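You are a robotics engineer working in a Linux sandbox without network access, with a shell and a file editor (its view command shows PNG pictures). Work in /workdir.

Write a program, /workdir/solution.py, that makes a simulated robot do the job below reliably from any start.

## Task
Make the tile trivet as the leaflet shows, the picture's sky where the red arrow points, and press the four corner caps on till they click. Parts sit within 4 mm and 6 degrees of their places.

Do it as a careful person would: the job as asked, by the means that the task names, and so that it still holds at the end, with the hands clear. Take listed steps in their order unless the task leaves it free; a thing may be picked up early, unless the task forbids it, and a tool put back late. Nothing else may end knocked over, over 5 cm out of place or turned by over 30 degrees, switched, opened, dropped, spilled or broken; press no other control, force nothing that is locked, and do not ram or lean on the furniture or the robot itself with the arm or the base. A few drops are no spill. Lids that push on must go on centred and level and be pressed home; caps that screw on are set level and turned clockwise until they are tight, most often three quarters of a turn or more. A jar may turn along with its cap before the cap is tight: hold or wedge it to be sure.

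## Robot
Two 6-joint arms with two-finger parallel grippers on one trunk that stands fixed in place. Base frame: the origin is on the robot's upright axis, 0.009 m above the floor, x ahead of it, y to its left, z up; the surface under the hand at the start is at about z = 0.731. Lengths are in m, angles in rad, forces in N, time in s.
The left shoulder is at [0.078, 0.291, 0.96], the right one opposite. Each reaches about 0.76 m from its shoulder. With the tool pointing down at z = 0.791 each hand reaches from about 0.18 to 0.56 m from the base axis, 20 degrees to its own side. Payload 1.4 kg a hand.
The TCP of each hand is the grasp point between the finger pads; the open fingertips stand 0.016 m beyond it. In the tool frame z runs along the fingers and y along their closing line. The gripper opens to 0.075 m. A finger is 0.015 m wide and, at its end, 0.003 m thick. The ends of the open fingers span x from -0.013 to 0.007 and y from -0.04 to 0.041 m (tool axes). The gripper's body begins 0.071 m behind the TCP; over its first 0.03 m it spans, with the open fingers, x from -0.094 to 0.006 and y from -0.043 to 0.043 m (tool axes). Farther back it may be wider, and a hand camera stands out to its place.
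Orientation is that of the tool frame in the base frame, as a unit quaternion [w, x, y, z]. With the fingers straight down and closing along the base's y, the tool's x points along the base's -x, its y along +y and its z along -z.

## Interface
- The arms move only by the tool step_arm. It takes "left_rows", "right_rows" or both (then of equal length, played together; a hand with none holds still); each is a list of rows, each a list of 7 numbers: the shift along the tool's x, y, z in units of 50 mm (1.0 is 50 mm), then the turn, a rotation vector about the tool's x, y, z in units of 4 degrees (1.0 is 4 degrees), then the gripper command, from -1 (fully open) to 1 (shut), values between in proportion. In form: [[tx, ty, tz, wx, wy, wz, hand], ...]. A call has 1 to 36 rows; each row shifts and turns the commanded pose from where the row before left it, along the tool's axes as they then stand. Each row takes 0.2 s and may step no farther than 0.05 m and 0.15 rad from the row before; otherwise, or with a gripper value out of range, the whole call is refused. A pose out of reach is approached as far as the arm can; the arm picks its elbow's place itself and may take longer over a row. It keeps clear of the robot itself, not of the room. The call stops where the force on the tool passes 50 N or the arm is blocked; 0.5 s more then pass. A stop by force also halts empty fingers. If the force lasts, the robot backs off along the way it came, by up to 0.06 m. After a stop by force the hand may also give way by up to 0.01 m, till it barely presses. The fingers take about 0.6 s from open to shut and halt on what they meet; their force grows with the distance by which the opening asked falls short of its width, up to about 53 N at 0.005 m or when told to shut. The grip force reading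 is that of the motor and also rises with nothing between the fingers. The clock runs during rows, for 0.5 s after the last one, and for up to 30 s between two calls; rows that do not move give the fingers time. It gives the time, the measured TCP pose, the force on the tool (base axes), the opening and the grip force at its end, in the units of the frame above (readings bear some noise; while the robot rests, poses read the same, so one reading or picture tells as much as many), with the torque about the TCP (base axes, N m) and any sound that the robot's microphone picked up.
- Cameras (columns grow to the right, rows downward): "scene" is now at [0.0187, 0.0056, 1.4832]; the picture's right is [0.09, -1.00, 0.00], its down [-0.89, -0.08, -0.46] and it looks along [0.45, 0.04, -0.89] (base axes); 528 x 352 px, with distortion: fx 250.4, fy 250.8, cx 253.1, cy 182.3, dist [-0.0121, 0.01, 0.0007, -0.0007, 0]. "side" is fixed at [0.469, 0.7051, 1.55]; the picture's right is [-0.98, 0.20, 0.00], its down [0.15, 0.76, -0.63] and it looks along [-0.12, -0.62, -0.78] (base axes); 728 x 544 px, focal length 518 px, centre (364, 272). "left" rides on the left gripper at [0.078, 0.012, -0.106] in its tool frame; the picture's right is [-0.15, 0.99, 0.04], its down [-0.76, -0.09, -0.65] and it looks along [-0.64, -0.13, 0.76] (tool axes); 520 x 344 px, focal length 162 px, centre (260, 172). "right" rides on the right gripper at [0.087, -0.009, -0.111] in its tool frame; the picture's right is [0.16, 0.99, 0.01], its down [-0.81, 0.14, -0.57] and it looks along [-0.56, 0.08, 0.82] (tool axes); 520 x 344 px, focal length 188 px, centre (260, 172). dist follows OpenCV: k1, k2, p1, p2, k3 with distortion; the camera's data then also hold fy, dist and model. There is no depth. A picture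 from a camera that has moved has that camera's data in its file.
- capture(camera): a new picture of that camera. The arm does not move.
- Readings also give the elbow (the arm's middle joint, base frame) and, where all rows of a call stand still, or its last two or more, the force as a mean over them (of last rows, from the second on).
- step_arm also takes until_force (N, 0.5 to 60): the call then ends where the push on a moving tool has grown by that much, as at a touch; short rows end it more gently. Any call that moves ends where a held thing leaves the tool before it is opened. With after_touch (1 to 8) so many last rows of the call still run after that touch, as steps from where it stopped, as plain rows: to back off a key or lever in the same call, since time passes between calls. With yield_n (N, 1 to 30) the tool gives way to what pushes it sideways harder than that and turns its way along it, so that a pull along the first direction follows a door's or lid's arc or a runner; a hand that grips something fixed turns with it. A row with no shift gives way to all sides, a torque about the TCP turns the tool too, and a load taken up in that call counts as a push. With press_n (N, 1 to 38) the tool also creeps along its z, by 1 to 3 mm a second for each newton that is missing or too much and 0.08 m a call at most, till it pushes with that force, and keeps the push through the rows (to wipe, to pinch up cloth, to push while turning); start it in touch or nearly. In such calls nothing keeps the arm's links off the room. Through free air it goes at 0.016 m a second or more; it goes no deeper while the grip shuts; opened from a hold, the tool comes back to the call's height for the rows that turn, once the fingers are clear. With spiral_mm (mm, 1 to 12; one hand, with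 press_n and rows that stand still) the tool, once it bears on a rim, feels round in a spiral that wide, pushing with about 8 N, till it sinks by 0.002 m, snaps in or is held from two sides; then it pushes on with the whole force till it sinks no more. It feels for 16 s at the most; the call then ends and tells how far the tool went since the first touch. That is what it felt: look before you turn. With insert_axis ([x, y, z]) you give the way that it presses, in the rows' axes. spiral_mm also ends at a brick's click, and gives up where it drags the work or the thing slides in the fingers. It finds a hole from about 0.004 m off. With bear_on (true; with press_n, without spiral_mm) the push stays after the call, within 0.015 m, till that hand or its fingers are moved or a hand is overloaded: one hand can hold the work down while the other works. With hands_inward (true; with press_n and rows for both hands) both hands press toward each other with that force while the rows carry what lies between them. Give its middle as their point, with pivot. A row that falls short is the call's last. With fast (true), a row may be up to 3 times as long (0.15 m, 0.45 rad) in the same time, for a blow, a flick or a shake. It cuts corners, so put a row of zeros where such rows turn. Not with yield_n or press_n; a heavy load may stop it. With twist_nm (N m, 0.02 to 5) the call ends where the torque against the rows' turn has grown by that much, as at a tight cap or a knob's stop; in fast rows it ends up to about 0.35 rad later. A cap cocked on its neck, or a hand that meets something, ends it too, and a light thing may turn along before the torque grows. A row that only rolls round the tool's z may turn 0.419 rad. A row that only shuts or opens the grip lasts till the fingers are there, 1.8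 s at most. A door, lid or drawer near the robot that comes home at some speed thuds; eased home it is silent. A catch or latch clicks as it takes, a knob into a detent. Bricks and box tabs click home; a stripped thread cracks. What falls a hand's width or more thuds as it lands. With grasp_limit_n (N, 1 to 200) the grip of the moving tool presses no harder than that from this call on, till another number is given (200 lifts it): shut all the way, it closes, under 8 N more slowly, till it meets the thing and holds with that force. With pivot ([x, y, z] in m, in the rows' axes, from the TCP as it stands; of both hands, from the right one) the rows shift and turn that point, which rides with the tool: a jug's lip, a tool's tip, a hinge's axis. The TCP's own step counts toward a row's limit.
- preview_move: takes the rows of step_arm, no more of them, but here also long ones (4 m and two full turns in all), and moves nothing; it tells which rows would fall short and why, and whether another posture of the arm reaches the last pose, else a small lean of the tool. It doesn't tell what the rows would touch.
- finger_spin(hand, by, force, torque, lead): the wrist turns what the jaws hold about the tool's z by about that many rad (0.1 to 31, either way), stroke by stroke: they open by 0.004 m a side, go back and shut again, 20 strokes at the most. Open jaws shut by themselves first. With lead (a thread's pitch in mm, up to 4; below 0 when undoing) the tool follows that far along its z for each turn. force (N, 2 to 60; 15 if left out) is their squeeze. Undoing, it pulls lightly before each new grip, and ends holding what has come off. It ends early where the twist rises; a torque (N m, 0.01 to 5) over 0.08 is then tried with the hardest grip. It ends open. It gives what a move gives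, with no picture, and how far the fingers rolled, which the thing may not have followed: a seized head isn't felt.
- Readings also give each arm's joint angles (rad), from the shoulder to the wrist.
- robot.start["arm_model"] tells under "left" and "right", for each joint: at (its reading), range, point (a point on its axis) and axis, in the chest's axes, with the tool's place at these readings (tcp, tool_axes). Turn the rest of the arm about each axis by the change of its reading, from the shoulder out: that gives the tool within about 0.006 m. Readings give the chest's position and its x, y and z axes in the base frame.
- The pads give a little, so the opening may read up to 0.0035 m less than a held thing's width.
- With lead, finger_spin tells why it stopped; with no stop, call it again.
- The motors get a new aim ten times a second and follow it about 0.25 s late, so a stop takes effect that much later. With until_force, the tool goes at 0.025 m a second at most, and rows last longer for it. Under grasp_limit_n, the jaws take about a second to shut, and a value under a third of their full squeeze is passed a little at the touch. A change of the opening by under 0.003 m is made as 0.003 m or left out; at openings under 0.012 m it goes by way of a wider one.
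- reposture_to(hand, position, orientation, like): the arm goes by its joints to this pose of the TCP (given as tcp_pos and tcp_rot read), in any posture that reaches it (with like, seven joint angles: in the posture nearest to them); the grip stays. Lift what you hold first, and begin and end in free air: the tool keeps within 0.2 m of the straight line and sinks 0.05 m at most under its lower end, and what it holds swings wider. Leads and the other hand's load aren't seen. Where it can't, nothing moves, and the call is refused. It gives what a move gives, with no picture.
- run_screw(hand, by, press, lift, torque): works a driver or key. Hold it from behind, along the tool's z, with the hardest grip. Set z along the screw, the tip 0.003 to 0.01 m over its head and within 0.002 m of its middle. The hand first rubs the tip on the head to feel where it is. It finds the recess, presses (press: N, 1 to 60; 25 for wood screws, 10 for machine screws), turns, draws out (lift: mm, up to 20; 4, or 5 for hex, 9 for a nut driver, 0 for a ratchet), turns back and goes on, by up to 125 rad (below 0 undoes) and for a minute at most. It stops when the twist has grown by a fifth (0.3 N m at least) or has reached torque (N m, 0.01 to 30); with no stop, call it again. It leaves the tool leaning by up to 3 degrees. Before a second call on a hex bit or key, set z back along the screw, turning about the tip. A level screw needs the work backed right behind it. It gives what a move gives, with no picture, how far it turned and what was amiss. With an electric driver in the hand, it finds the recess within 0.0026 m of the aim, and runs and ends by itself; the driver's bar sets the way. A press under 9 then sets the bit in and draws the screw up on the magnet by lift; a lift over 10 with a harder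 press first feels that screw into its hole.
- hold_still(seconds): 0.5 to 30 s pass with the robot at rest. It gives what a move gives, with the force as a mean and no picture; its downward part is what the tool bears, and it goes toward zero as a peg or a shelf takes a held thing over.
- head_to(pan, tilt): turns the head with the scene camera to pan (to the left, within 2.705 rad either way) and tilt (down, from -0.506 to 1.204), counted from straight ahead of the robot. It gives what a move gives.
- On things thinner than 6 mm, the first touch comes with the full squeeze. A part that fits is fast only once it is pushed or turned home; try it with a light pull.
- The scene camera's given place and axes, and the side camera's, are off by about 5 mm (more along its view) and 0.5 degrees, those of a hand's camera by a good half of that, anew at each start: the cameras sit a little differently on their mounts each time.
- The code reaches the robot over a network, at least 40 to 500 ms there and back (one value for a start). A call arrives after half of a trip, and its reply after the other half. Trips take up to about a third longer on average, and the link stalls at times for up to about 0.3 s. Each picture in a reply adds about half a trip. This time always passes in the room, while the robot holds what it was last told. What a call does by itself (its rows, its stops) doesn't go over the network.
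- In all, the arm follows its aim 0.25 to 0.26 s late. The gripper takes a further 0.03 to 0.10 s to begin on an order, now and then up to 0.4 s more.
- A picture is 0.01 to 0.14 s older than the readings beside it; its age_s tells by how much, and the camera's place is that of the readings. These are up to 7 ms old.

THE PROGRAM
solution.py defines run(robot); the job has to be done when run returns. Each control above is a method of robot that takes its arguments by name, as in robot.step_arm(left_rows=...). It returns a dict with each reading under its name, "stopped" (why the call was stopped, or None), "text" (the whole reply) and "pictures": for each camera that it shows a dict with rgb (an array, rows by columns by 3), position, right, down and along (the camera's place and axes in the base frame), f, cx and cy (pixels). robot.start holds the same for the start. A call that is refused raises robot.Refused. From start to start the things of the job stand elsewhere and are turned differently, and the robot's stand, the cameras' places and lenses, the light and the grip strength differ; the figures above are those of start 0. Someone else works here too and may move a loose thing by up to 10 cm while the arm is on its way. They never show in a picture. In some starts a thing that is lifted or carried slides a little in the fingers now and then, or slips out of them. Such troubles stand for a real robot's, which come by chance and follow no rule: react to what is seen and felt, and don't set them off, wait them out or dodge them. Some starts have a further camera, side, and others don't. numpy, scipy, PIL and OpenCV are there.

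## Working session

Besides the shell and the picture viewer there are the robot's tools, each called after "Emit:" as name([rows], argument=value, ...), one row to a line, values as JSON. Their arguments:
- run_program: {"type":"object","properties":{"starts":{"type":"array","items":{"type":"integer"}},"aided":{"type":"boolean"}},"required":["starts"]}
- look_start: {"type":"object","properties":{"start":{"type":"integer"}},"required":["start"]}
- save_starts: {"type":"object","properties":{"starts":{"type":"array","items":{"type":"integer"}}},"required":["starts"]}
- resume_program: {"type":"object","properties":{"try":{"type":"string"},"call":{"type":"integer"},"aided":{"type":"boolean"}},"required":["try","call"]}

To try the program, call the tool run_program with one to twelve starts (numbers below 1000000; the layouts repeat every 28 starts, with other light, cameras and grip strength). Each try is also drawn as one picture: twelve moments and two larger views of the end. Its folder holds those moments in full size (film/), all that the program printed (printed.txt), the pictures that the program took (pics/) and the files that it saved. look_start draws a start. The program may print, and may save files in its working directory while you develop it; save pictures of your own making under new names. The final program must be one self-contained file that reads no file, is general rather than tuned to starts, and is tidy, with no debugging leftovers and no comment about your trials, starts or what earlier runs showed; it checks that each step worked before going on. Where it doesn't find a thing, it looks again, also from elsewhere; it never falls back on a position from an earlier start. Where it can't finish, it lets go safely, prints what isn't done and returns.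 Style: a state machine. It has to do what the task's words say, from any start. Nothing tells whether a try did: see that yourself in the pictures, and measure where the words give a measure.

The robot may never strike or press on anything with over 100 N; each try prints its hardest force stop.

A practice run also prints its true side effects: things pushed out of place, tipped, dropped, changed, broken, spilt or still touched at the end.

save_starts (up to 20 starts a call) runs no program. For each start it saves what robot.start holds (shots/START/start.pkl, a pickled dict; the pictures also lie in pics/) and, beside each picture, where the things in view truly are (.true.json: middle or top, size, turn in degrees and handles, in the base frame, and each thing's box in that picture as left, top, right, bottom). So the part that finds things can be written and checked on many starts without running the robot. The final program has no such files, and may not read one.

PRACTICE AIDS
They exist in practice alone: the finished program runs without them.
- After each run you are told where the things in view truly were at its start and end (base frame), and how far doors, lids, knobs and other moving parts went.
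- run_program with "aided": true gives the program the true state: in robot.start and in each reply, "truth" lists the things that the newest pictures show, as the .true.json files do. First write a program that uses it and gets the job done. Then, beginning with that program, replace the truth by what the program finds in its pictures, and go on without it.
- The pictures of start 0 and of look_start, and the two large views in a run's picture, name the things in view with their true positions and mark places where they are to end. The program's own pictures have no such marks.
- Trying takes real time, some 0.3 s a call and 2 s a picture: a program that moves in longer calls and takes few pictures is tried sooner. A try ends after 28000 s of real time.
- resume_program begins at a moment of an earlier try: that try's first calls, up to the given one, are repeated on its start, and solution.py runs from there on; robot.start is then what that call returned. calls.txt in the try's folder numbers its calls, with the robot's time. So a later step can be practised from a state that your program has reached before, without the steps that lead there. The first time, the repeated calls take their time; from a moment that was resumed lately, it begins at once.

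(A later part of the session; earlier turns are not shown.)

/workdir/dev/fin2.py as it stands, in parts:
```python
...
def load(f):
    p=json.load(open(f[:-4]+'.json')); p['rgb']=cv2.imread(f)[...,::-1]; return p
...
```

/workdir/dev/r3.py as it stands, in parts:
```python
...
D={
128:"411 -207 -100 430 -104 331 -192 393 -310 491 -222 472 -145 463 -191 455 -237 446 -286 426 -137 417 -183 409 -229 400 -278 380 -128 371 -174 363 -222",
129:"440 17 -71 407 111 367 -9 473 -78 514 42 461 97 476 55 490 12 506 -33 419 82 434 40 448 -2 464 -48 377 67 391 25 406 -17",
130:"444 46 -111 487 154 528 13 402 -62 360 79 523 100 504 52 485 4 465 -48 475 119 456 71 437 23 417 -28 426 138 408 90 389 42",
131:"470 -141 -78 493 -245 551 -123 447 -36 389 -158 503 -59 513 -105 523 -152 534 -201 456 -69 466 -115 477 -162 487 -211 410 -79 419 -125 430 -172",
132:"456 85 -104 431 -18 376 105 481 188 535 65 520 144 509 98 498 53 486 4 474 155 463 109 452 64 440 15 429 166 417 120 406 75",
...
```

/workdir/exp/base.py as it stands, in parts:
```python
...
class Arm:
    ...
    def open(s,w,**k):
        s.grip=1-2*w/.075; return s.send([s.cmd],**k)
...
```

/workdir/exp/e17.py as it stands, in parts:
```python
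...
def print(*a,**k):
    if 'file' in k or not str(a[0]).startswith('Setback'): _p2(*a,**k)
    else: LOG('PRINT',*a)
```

View /workdir/v/fin051.png

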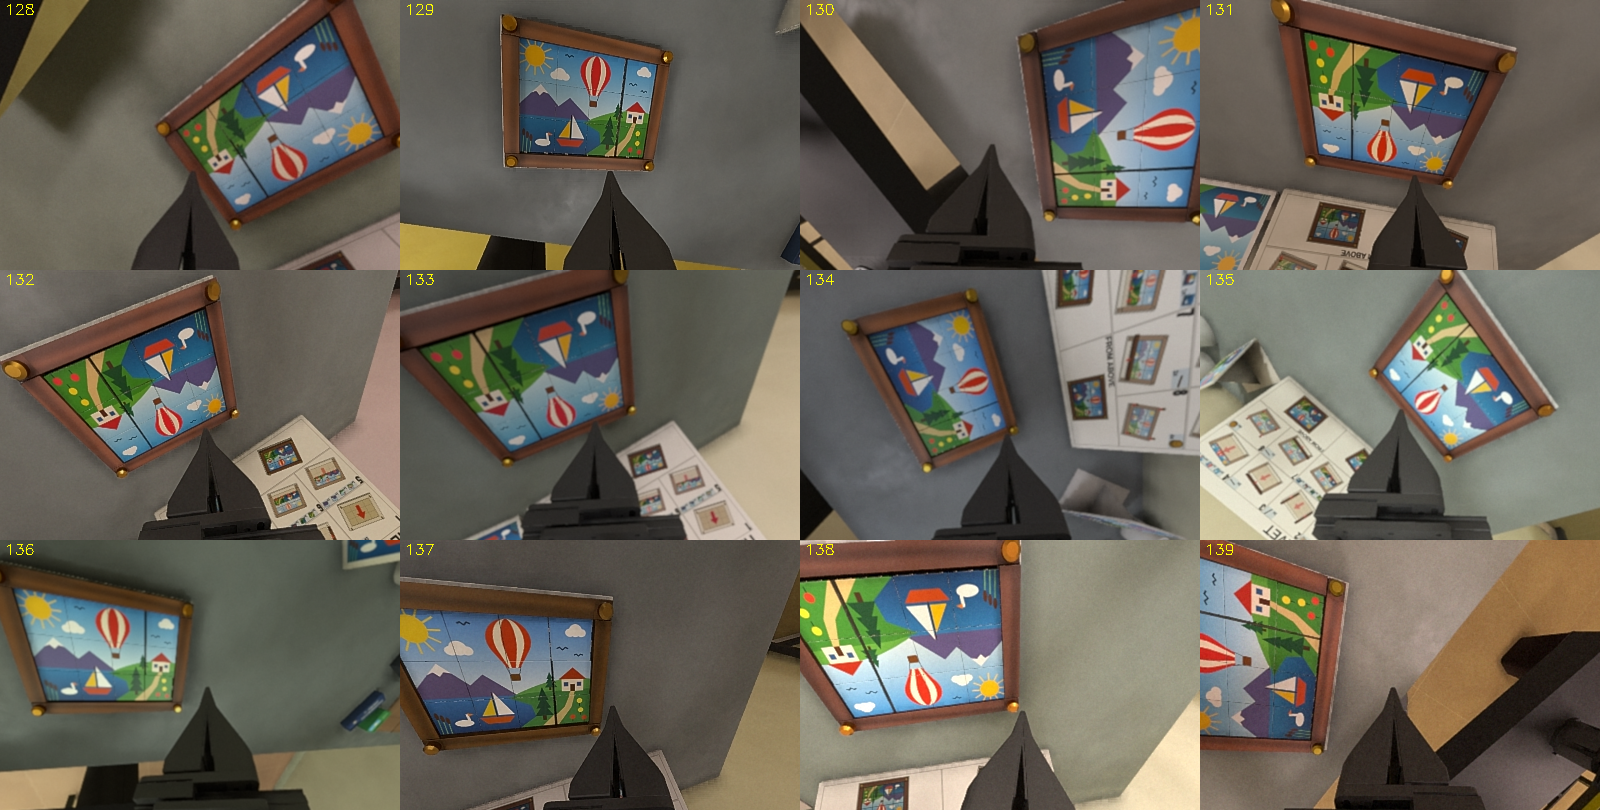

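View /workdir/runs/051_start139/film.png

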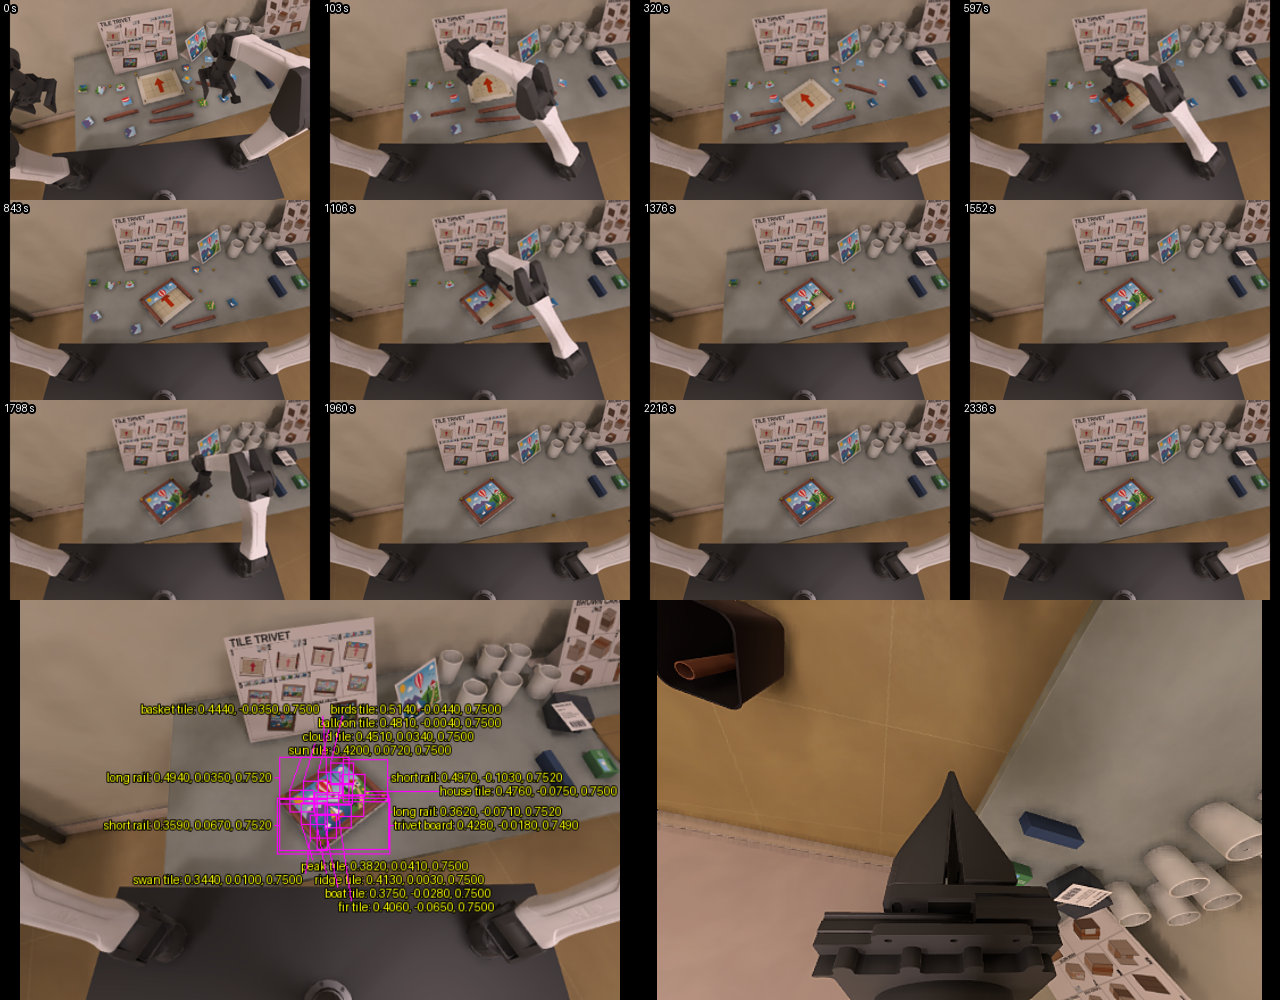

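```bash
cd /workdir && cat >> dev/r3.py <<'E'
print()
A=[]
for s,t in D.items():
    v=np.array(t.split(),float); b=v[0]+1j*v[1]; p=(v[3::2]+1j*v[4::2]-b)*np.exp(-1j*np.radians(v[2]))
    R=np.array([107,-107,83j,-83j]); i=np.abs(p[:4,None]-R).argmin(0); k=(p[i]*R.conj()).sum()/(abs(R)**2).sum()
    A.append(np.r_[p[i]/k-R,p[4:]/k-g])
A=np.array(A); m=A.mean(0)
for n,x,sd in zip('right left top bottom sun cloud balloon birds peak ridge basket house swan boat fir'.split(),m,A.std(0)): print('%8s %5.2f %5.2f |%.2f| sd %.2f'%(n,x.real,x.imag,abs(x),sd))
E
python dev/r3.py | tail -16; head -c 700 $(ls shots/0/pics/*scene*.true.json); echo; cat src/75_build.py
```

```text
   right -0.01  0.36 |0.36| sd 0.46
    left -0.10  0.16 |0.19| sd 0.55
     top  0.20 -0.01 |0.20| sd 0.48
  bottom -0.06  0.12 |0.13| sd 0.52
     sun -0.63  0.97 |1.15| sd 0.57
   cloud -1.29  1.01 |1.64| sd 0.48
 balloon -2.17  0.79 |2.31| sd 0.57
   birds  0.17  0.99 |1.01| sd 0.84
    peak -0.53  1.67 |1.75| sd 0.45
   ridge -1.26  1.72 |2.13| sd 0.58
  basket -2.05  1.75 |2.69| sd 0.49
   house  0.00  1.53 |1.53| sd 0.89
    swan -0.52  2.52 |2.57| sd 0.54
    boat -1.28  2.13 |2.49| sd 0.64
     fir -1.98  2.39 |3.11| sd 0.73
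{"time_s": 0.0, "things": [{"name": "trivet board", "centre": [0.423, 0.098, 0.748], "size": [0.225, 0.18, 0.033], "yaw": -85.0, "tilt": 0, "foot_top_z": [0.731, 0.764], "box": [198, 148, 268, 197]}, {"name": "short rail", "centre": [0.273, 0.358, 0.737], "size": [0.173, 0.019, 0.013], "yaw": -58.0, "tilt": 0, "foot_top_z": [0.731, 0.744], "box": [119, 193, 174, 221]}, {"name": "long rail", "centre": [0.242, 0.01, 0.737], "size": [0.217, 0.019, 0.013], "yaw": -75.0, "tilt": 0, "foot_top_z": [0.731, 0.744], "box": [220, 216, 291, 234]}, {"name": "short rail", "centre": [0.389, -0.183, 0.737], "size": [0.173, 0.019, 0.013], "yaw": -66.0, "tilt": 0, "foot_top_z": [0.731, 0.744], "box": [292, 17
# ---------------------------------------------------------------- building

MOST_PECKS = 20
PROBE_HEIGHT, PROBE_GIVE = 0.012, 1.7 * MM


class Builder(Handler):
    """Fits the parts to the board."""

    def sight_board(self, view):
        """The board's pose as the working arm's camera sees it now."""
        arm, board = self.arm, self.table.board
        others = [(part.shape, arm.pose @ arm.hold if part is arm.load else part.pose)
                  for part in self.table.loose()]
        pose, share = view.measure(board.shape, board.pose, others)
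        for enough, *scope in (0.78, 0.03, SMALL_TURNS["board"], 2 * MM), (0.5, 0.14, WIDE_TURNS, 4 * MM):
            if share < enough:
                guess, _ = view.search(board.shape, board.pose, *scope)
                rival, its_share = view.measure(board.shape, guess, others)
                if its_share > share + min(4 * length(origin(rival) - origin(pose)), 0.1):
                    pose, share = rival, its_share
        moved = length(origin(pose) - origin(board.pose))
        if share >= 0.5:
            board.pose = flat(pose, board.pose[2, 3])
        if share < 0.5 or moved > 0.04:
            raise Setback("the board is not where it was")
        return pose

    def hand_to(self, arm, hand, opening):
        """Lowers the empty hand to a pose on the board; returns that pose in the base frame."""
        arm.opening = opening
        self.call(arm, raised(self.table.board.pose @ hand, 0.022))
        hand = self.sight_board(arm.look()) @ hand
        arm.settle(raised(hand, 0.014), 2.5 * MM)
        arm.settle(hand, 1.4 * MM)
        return hand

    def fingers_to(self, spot, turns=(0, 180), pressing=False):
        """Brings the handier arm's shut fingers to a spot on the board, a flat side toward its y."""
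        turn, tilt, roll = combinations(np.array(turns) * DEG, BUILD_TILTS, np.array([-10, 0, 10]) * DEG)
        hands = hand_at(spot @ spin(Z, turn) @ shift(z=7 * MM * np.abs(np.sin(tilt))), tilt, roll)
        poses = self.table.board.pose @ hands
        costs = np.array([effort(self.table, self.table.fixtures, arm, poses, 0)
                          + 0.2 * length(arm.joints_for(poses) - arm.joints) + 2 * (arm is not self.arm)
                          + (tilt / 0.3) ** 2 + (roll / 0.12) ** 2 + pressing * pressing_cost(arm, poses)
                          for arm in self.arms])
        if np.isinf(costs.min()):
            raise Setback("the board is out of reach")
        which, best = np.unravel_index(costs.argmin(), costs.shape)
        return self.hand_to(self.arms[which], hands[best], 0)

    def probe(self, above):
        """Presses down from a pose just above a face; returns how much higher that is than thought."""
        self.arm.nudge(-2 * PROBE_HEIGHT * UP)
        gap = PROBE_HEIGHT + PROBE_GIVE - (above - self.arm.pose)[2, 3]
        self.rise(0.025)
        return gap

    def gauge(self, arm):
        """Sets the fingertips on the bare board, to learn how far they stand out."""
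        x, y, turn, tilt = combinations([-0.06, 0, 0.06], [-0.04, 0, 0.04], np.arange(0, 360, 30) * DEG,
                                        BUILD_TILTS)
        hands = hand_at(level(x, y, PROBE_HEIGHT + 7 * MM * np.abs(np.sin(tilt)), turn), tilt)
        cost = effort(self.table, self.table.relief(), arm, self.table.board.pose @ hands, 0) + (tilt / 0.2) ** 2
        if cost.min() < AWKWARD_GRASP:
            gap = self.probe(self.hand_to(arm, hands[cost.argmin()], 0))
            arm.overhang = np.clip(arm.overhang + 0.9 * gap, -8 * MM, 8 * MM)

    def tow(self, move):
        """Pulls the board along the table by one of its pegs."""
        arm = move.arm
        self.hand_to(arm, move.grasp, 0.02)
        arm.grip(0)
        if not 2 * MM < arm.width < 0.01:
            raise Setback("the fingers missed the peg")
        goal = move.goal @ move.grasp
        strain = arm.settle(raised(goal, arm.pose[2, 3] - goal[2, 3]), 5 * MM, most_strain=0.1)
        arm.nudge(-0.8 * strain, 0.01)
        self.let_go(0.025)

    def align(self, goal, tolerance):
        """Steers the held part to a pose over the board by eye; returns the board's pose.

        Where that takes many looks, they disagree, and it goes by their mean.
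        """
        arm, board = self.arm, None
        for attempt in range(10):
            view = arm.look()
            self.check_hold(view)
            seen = self.sight_board(view)
            board = seen if attempt < 4 else board @ from_twist(between(board, seen) / (attempt - 2))
            if self.miss(board @ goal) < tolerance * (1 + 0.15 * attempt):
                return board
            self.steer(board @ goal, tolerance, (1, 0.8) if attempt < 3 else (0.6, 0.5, 0.5, 0.5))
        raise Setback(f"the {arm.load.name} does not come to rest over its place")

    def steer(self, place, tolerance, gains):
        """Brings the held part to a place by the arm's readings; a stretched arm needs low gains."""
        arm = self.arm
        for gain in gains:
            if self.miss(place) > tolerance:
                arm.go(arm.pose @ from_twist(gain * between(arm.pose, place @ inverse(arm.hold))))

    def offset(self, place):
        """How far the two ends of the held part are from a place, in its axes."""
        ends = np.outer([-1, 1], [self.arm.load.shape.size[0], 0, 0])
        return carried(inverse(place) @ self.arm.pose @ self.arm.hold, ends) - ends

    def miss(self, place):
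        return length(self.offset(place) * [1, 1, 0.4]).max()

    def release(self, slot):
        """Lets go of the held part on the board."""
        self.arm.load.pose = flat(self.arm.pose @ self.arm.hold, (self.table.board.pose @ slot)[2, 3])
        self.let_go()

    def thread(self, slot):
        """Lowers the held rail onto its pegs; returns its slot's pose in the base frame."""
        arm = self.arm
        peg_top = PEG_HEIGHT * self.table.unit - arm.load.shape.boxes[-1, 0, 2]
        for _ in range(4):
            place = self.align(raised(slot, peg_top + 4 * MM), 0.9 * MM) @ slot
            arm.nudge(-UP * 0.015, 0.004)
            for radius in 4 * MM, 7 * MM, 10 * MM, 13 * MM:
                ends = self.offset(place)
                if ends[:, 2].max() > peg_top - 5 * MM:
                    arm.nudge(-place[:3, :2] @ ends[:, :2].mean(0))  # bearing down makes the hand drift
                    arm.stir(radius)
            ends = self.offset(place)
            if ends[:, 2].max() < peg_top - 5 * MM and length(ends[:, :2]).max() < 6 * MM:
                return place
            self.rise(peg_top + 0.01 - ends[:, 2].min())
        raise Setback("the rail does not go onto its pegs")

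    def shove_outward(self, place):
        """Takes up the play of a rail on its pegs with one finger, so that the next one clears it."""
        outward = (origin(place) - origin(self.table.board.pose)) * [1, 1, 0]
        self.arm.grip(self.arm.width + 0.011)
        for way in 14 * MM, -9 * MM:
            self.arm.nudge(outward / length(outward) * way)

    def fit_rail(self, part, slot):
        """Threads a rail onto its two pegs, presses it down and feels that it is."""
        place = self.thread(slot)
        tiled = bool(self.table.built("tile"))
        self.touch_down(max(self.offset(place)[:, 2].mean() - tiled * TILE_HEIGHT * self.table.unit, 0))
        if self.offset(place)[:, 2].mean() > 4.5 * MM:  # a half lap may have caught on its mate
            self.arm.stir(6 * MM)
        if not tiled:
            self.shove_outward(place)
        self.release(slot)
        for along in 0, 0.7, -0.7, 0:
            top = slot @ shift(*part.shape.size * [along, 0, 1])
            gap = self.probe(self.fingers_to(raised(top, PROBE_HEIGHT), range(0, 360, 30)))
            if along == 0 and abs(gap) < 3.3 * MM:
                return
        raise Setback("the rail does not go all the way down")

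    def push_tile(self, slot, turn, way):
        """Pushes a tile home along its y, turned by turn, from this far out."""
        spot = slot @ spin(Z, turn) @ shift(0, -TILE_WIDTH / 2 * self.table.unit - way - 0.011, 3 * MM)
        self.fingers_to(spot)
        direction = (self.table.board.pose @ spot)[:3, 1]
        self.arm.nudge(direction * (way + 0.014))
        self.arm.nudge(-direction * 0.011)
        self.rise(0.025)

    def misplacement(self, view, board, part, slot):
        """How far a tile lies from its slot (x, y and turn), and how sure that is."""
        whole, place = self.table.board.shape, board @ slot
        guess, score = view.search(whole.joined(part.shape, slot).excerpt(part.shape, slot), place,
                                   0.015, SMALL_TURNS["tile"], 1.5 * MM)
        pose, share = view.measure(part.shape, guess)
        return between(place, pose if share > 0.7 else guess)[[0, 1, 5]], score

    def true_up(self, part, slot):
        """Looks at a tile on the board and pushes it until it sits in its slot."""
        for tolerance in np.array([1.8, 2.2, 2.6, 3, 3.5]) * MM:
            view = self.arm.look()
            (x, y, turn), score = self.misplacement(view, self.sight_board(view), part, slot)
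            if score < FAIR_LIKENESS:
                break
            if max(abs(x), abs(y), abs(turn) * 0.04) < tolerance:
                return
            if x > tolerance and slot[0, 3] < TILE_WIDTH * self.table.unit:
                self.push_tile(slot @ shift(0, y), np.pi / 2, x)
            else:
                self.push_tile(slot, 0, max(-y, 0) + 2 * MM)
        raise Setback(f"the {part.name} is not in its place")

    def slide_in(self, start, way):
        """Slides a row's last tile up along the right rail, past its neighbour's corner."""
        arm, right, up = self.arm, start[:3, 0], start[:3, 1]
        for sideways in np.array([9, -4, -2, -2, 6, 4]) * MM:
            arm.nudge(right * sideways)
            arm.nudge(up * 0.02)
            if self.offset(start)[:, 1].mean() > 0.012:
                arm.nudge(up * (way - 0.02))
                return
            arm.nudge(-up * 0.02)
        raise Setback("the row's last tile does not go in")

    def lay_tile(self, part, slot):
        """Sets a tile against its neighbour or rail, short of its place, and pushes it home."""
        column, start = round(slot[0, 3] / (TILE_WIDTH * self.table.unit) + 1.5), entry(part.shape, slot)
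        self.align(raised(start, 0.019), 2 * MM)
        board = self.align(raised(start, 2.5 * MM), 1.3 * MM)
        if column == 3:
            self.slide_in(board @ start, (slot - start)[1, 3] - LAST_PUSH)
        else:
            self.arm.nudge(board[:3, 0] * -9 * MM)
        self.touch_down(1 * MM)
        _, y, height = self.offset(board @ slot).mean(0)
        if height > 5 * MM:
            raise Setback(f"the {part.name} rests on something")
        self.release(slot)
        self.push_tile(slot, 0, -y)
        if column == 2:
            self.push_tile(slot, np.pi / 2, 0)
        self.true_up(part, slot)

    def peck(self, slot):
        """Dabs the held cap down where its peg most likely is, until it drops over it."""
        arm, hover, on_top = self.arm, shift(z=0.012), 6.5 * MM
        grid = np.arange(-4.5, 5, 0.5) * MM
        spots = np.c_[tuple(combinations(grid, grid))]
        chance = 1 / (1 + (length(spots) / (3 * MM)) ** 2) ** 2
        for attempt in range(MOST_PECKS):
            if attempt % 4 == 0:
                place = self.align(slot @ hover, 1.5 * MM) @ slot
            aim = place @ shift(*spots[chance.argmax()])
            self.steer(aim @ hover, 0.9 * MM, (1, 0.8, 0.6, 0.6))
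            arm.go(raised(aim, 2 * MM) @ inverse(arm.hold), 0.004)
            chance *= 1 - 0.8 * np.exp(-(length(spots - self.offset(place).mean(0)[:2]) / (1.8 * MM)) ** 2)
            arm.press(4)
            x, y, height = self.offset(place).mean(0)
            if arm.clicked or height < on_top - 3.5 * MM and np.hypot(x, y) < 6 * MM and arm.holds():
                return
            on_top = np.clip(height, on_top, 0.01)
            arm.press(0)
            arm.nudge(origin(hover))
        raise Setback("the cap does not go onto its peg")

    def press_cap(self, part, slot):
        """Sets a cap on its peg and presses it, at last from on top, until it clicks."""
        self.arm.clicked = False
        self.peck(slot)
        clicked = self.arm.press_home()
        self.release(slot)
        for _ in range(2):
            if not clicked:
                self.fingers_to(raised(slot, part.shape.size[2] + 4 * MM), range(0, 360, 30), pressing=True)
                self.arm.clicked = False
                clicked = self.arm.press_home()
                self.rise(0.025)
        if not clicked:
            raise Setback("the cap does not click")
```

```bash
cd /workdir && cat >> dev/r3.py <<'E'
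print()
for s,t in D.items():
    v=np.array(t.split(),float); P=v[3::2]+1j*v[4::2]; b=(2*(v[0]+1j*v[1])+P[:4].sum())/6
    p=(P-b)*np.exp(-1j*np.radians(v[2]))
    R=np.array([107,-107,83j,-83j]); i=np.abs(p[:4,None]-R).argmin(0); k=(p[i]*R.conj()).sum()/(abs(R)**2).sum()
    o=p[4:]*abs(k)/k-abs(k)*g
    blk=[0,1,2,4,5,6,8,9,10]; c=np.linalg.lstsq(np.c_[np.ones(9),g[blk]],o[blk],rcond=None)[0]
    print(s,'scale %.2f  fir: row/column mean %.1f, block fit %.1f mm'%(abs(k),np.hypot(o[[2,6,10]].real.mean(),o[8:].imag.mean()),abs(c[0]+c[1]*g[10])))
E
python dev/r3.py | tail -12
cat > dev/r4.py <<'E'
import glob,os,cv2,numpy as np,json,io,contextlib
with contextlib.redirect_stdout(io.StringIO()): from r3 import D
ims=[]
for s,t in D.items():
    f=sorted(glob.glob(f'/workdir/runs/051_start{s}/pics/*scene.png'),key=lambda f:int(os.path.basename(f).split('_')[0]))[-1]
    c=json.load(open(f[:-4]+'.json')); x,y=np.array(t.split()[:2],float)/1000
    d=np.array([x,y,.765])-c['position']; z=d@c['along']; fo=c.get('f') or c.get('fx')
    im=cv2.getRectSubPix(cv2.imread(f),(110,90),(c['cx']+fo*(d@c['right'])/z,c['cy']+fo*(d@c['down'])/z))
    im=cv2.resize(im,(396,324),interpolation=cv2.INTER_CUBIC); im=np.clip(im*(140/im.mean()),0,255).astype(np.uint8); cv2.putText(im,str(s),(4,14),0,.5,(0,255,255),1); ims.append(im)
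cv2.imwrite('/workdir/v/end051.png',np.vstack([np.hstack(ims[i:i+4]) for i in range(0,12,4)]))
E
cd dev && python r4.py
```

```text
128 scale 0.98  fir: row/column mean 2.7, block fit 2.8 mm
129 scale 0.94  fir: row/column mean 2.9, block fit 3.0 mm
130 scale 1.09  fir: row/column mean 3.3, block fit 3.4 mm
131 scale 1.00  fir: row/column mean 3.1, block fit 3.3 mm
132 scale 0.99  fir: row/column mean 3.3, block fit 3.2 mm
133 scale 1.06  fir: row/column mean 3.8, block fit 3.8 mm
134 scale 1.00  fir: row/column mean 3.3, block fit 3.2 mm
135 scale 1.01  fir: row/column mean 2.7, block fit 2.8 mm
136 scale 0.94  fir: row/column mean 2.9, block fit 2.9 mm
137 scale 1.01  fir: row/column mean 2.5, block fit 2.5 mm
138 scale 0.97  fir: row/column mean 3.3, block fit 3.3 mm
139 scale 1.02  fir: row/column mean 2.9, block fit 2.9 mm
```

View /workdir/v/end051.png

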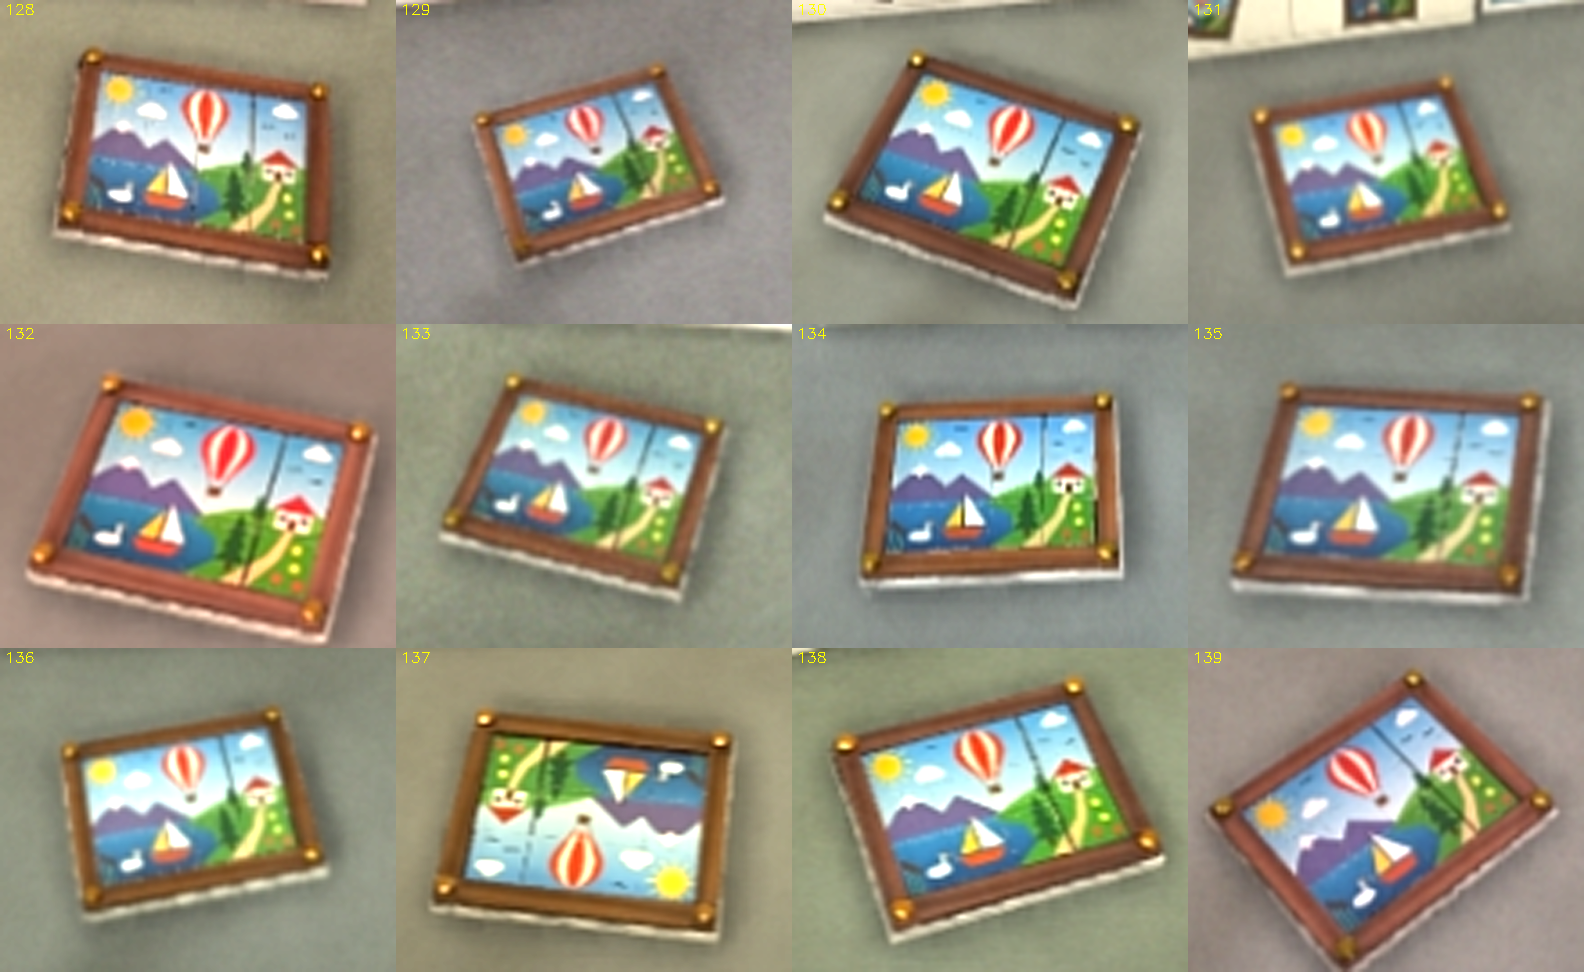

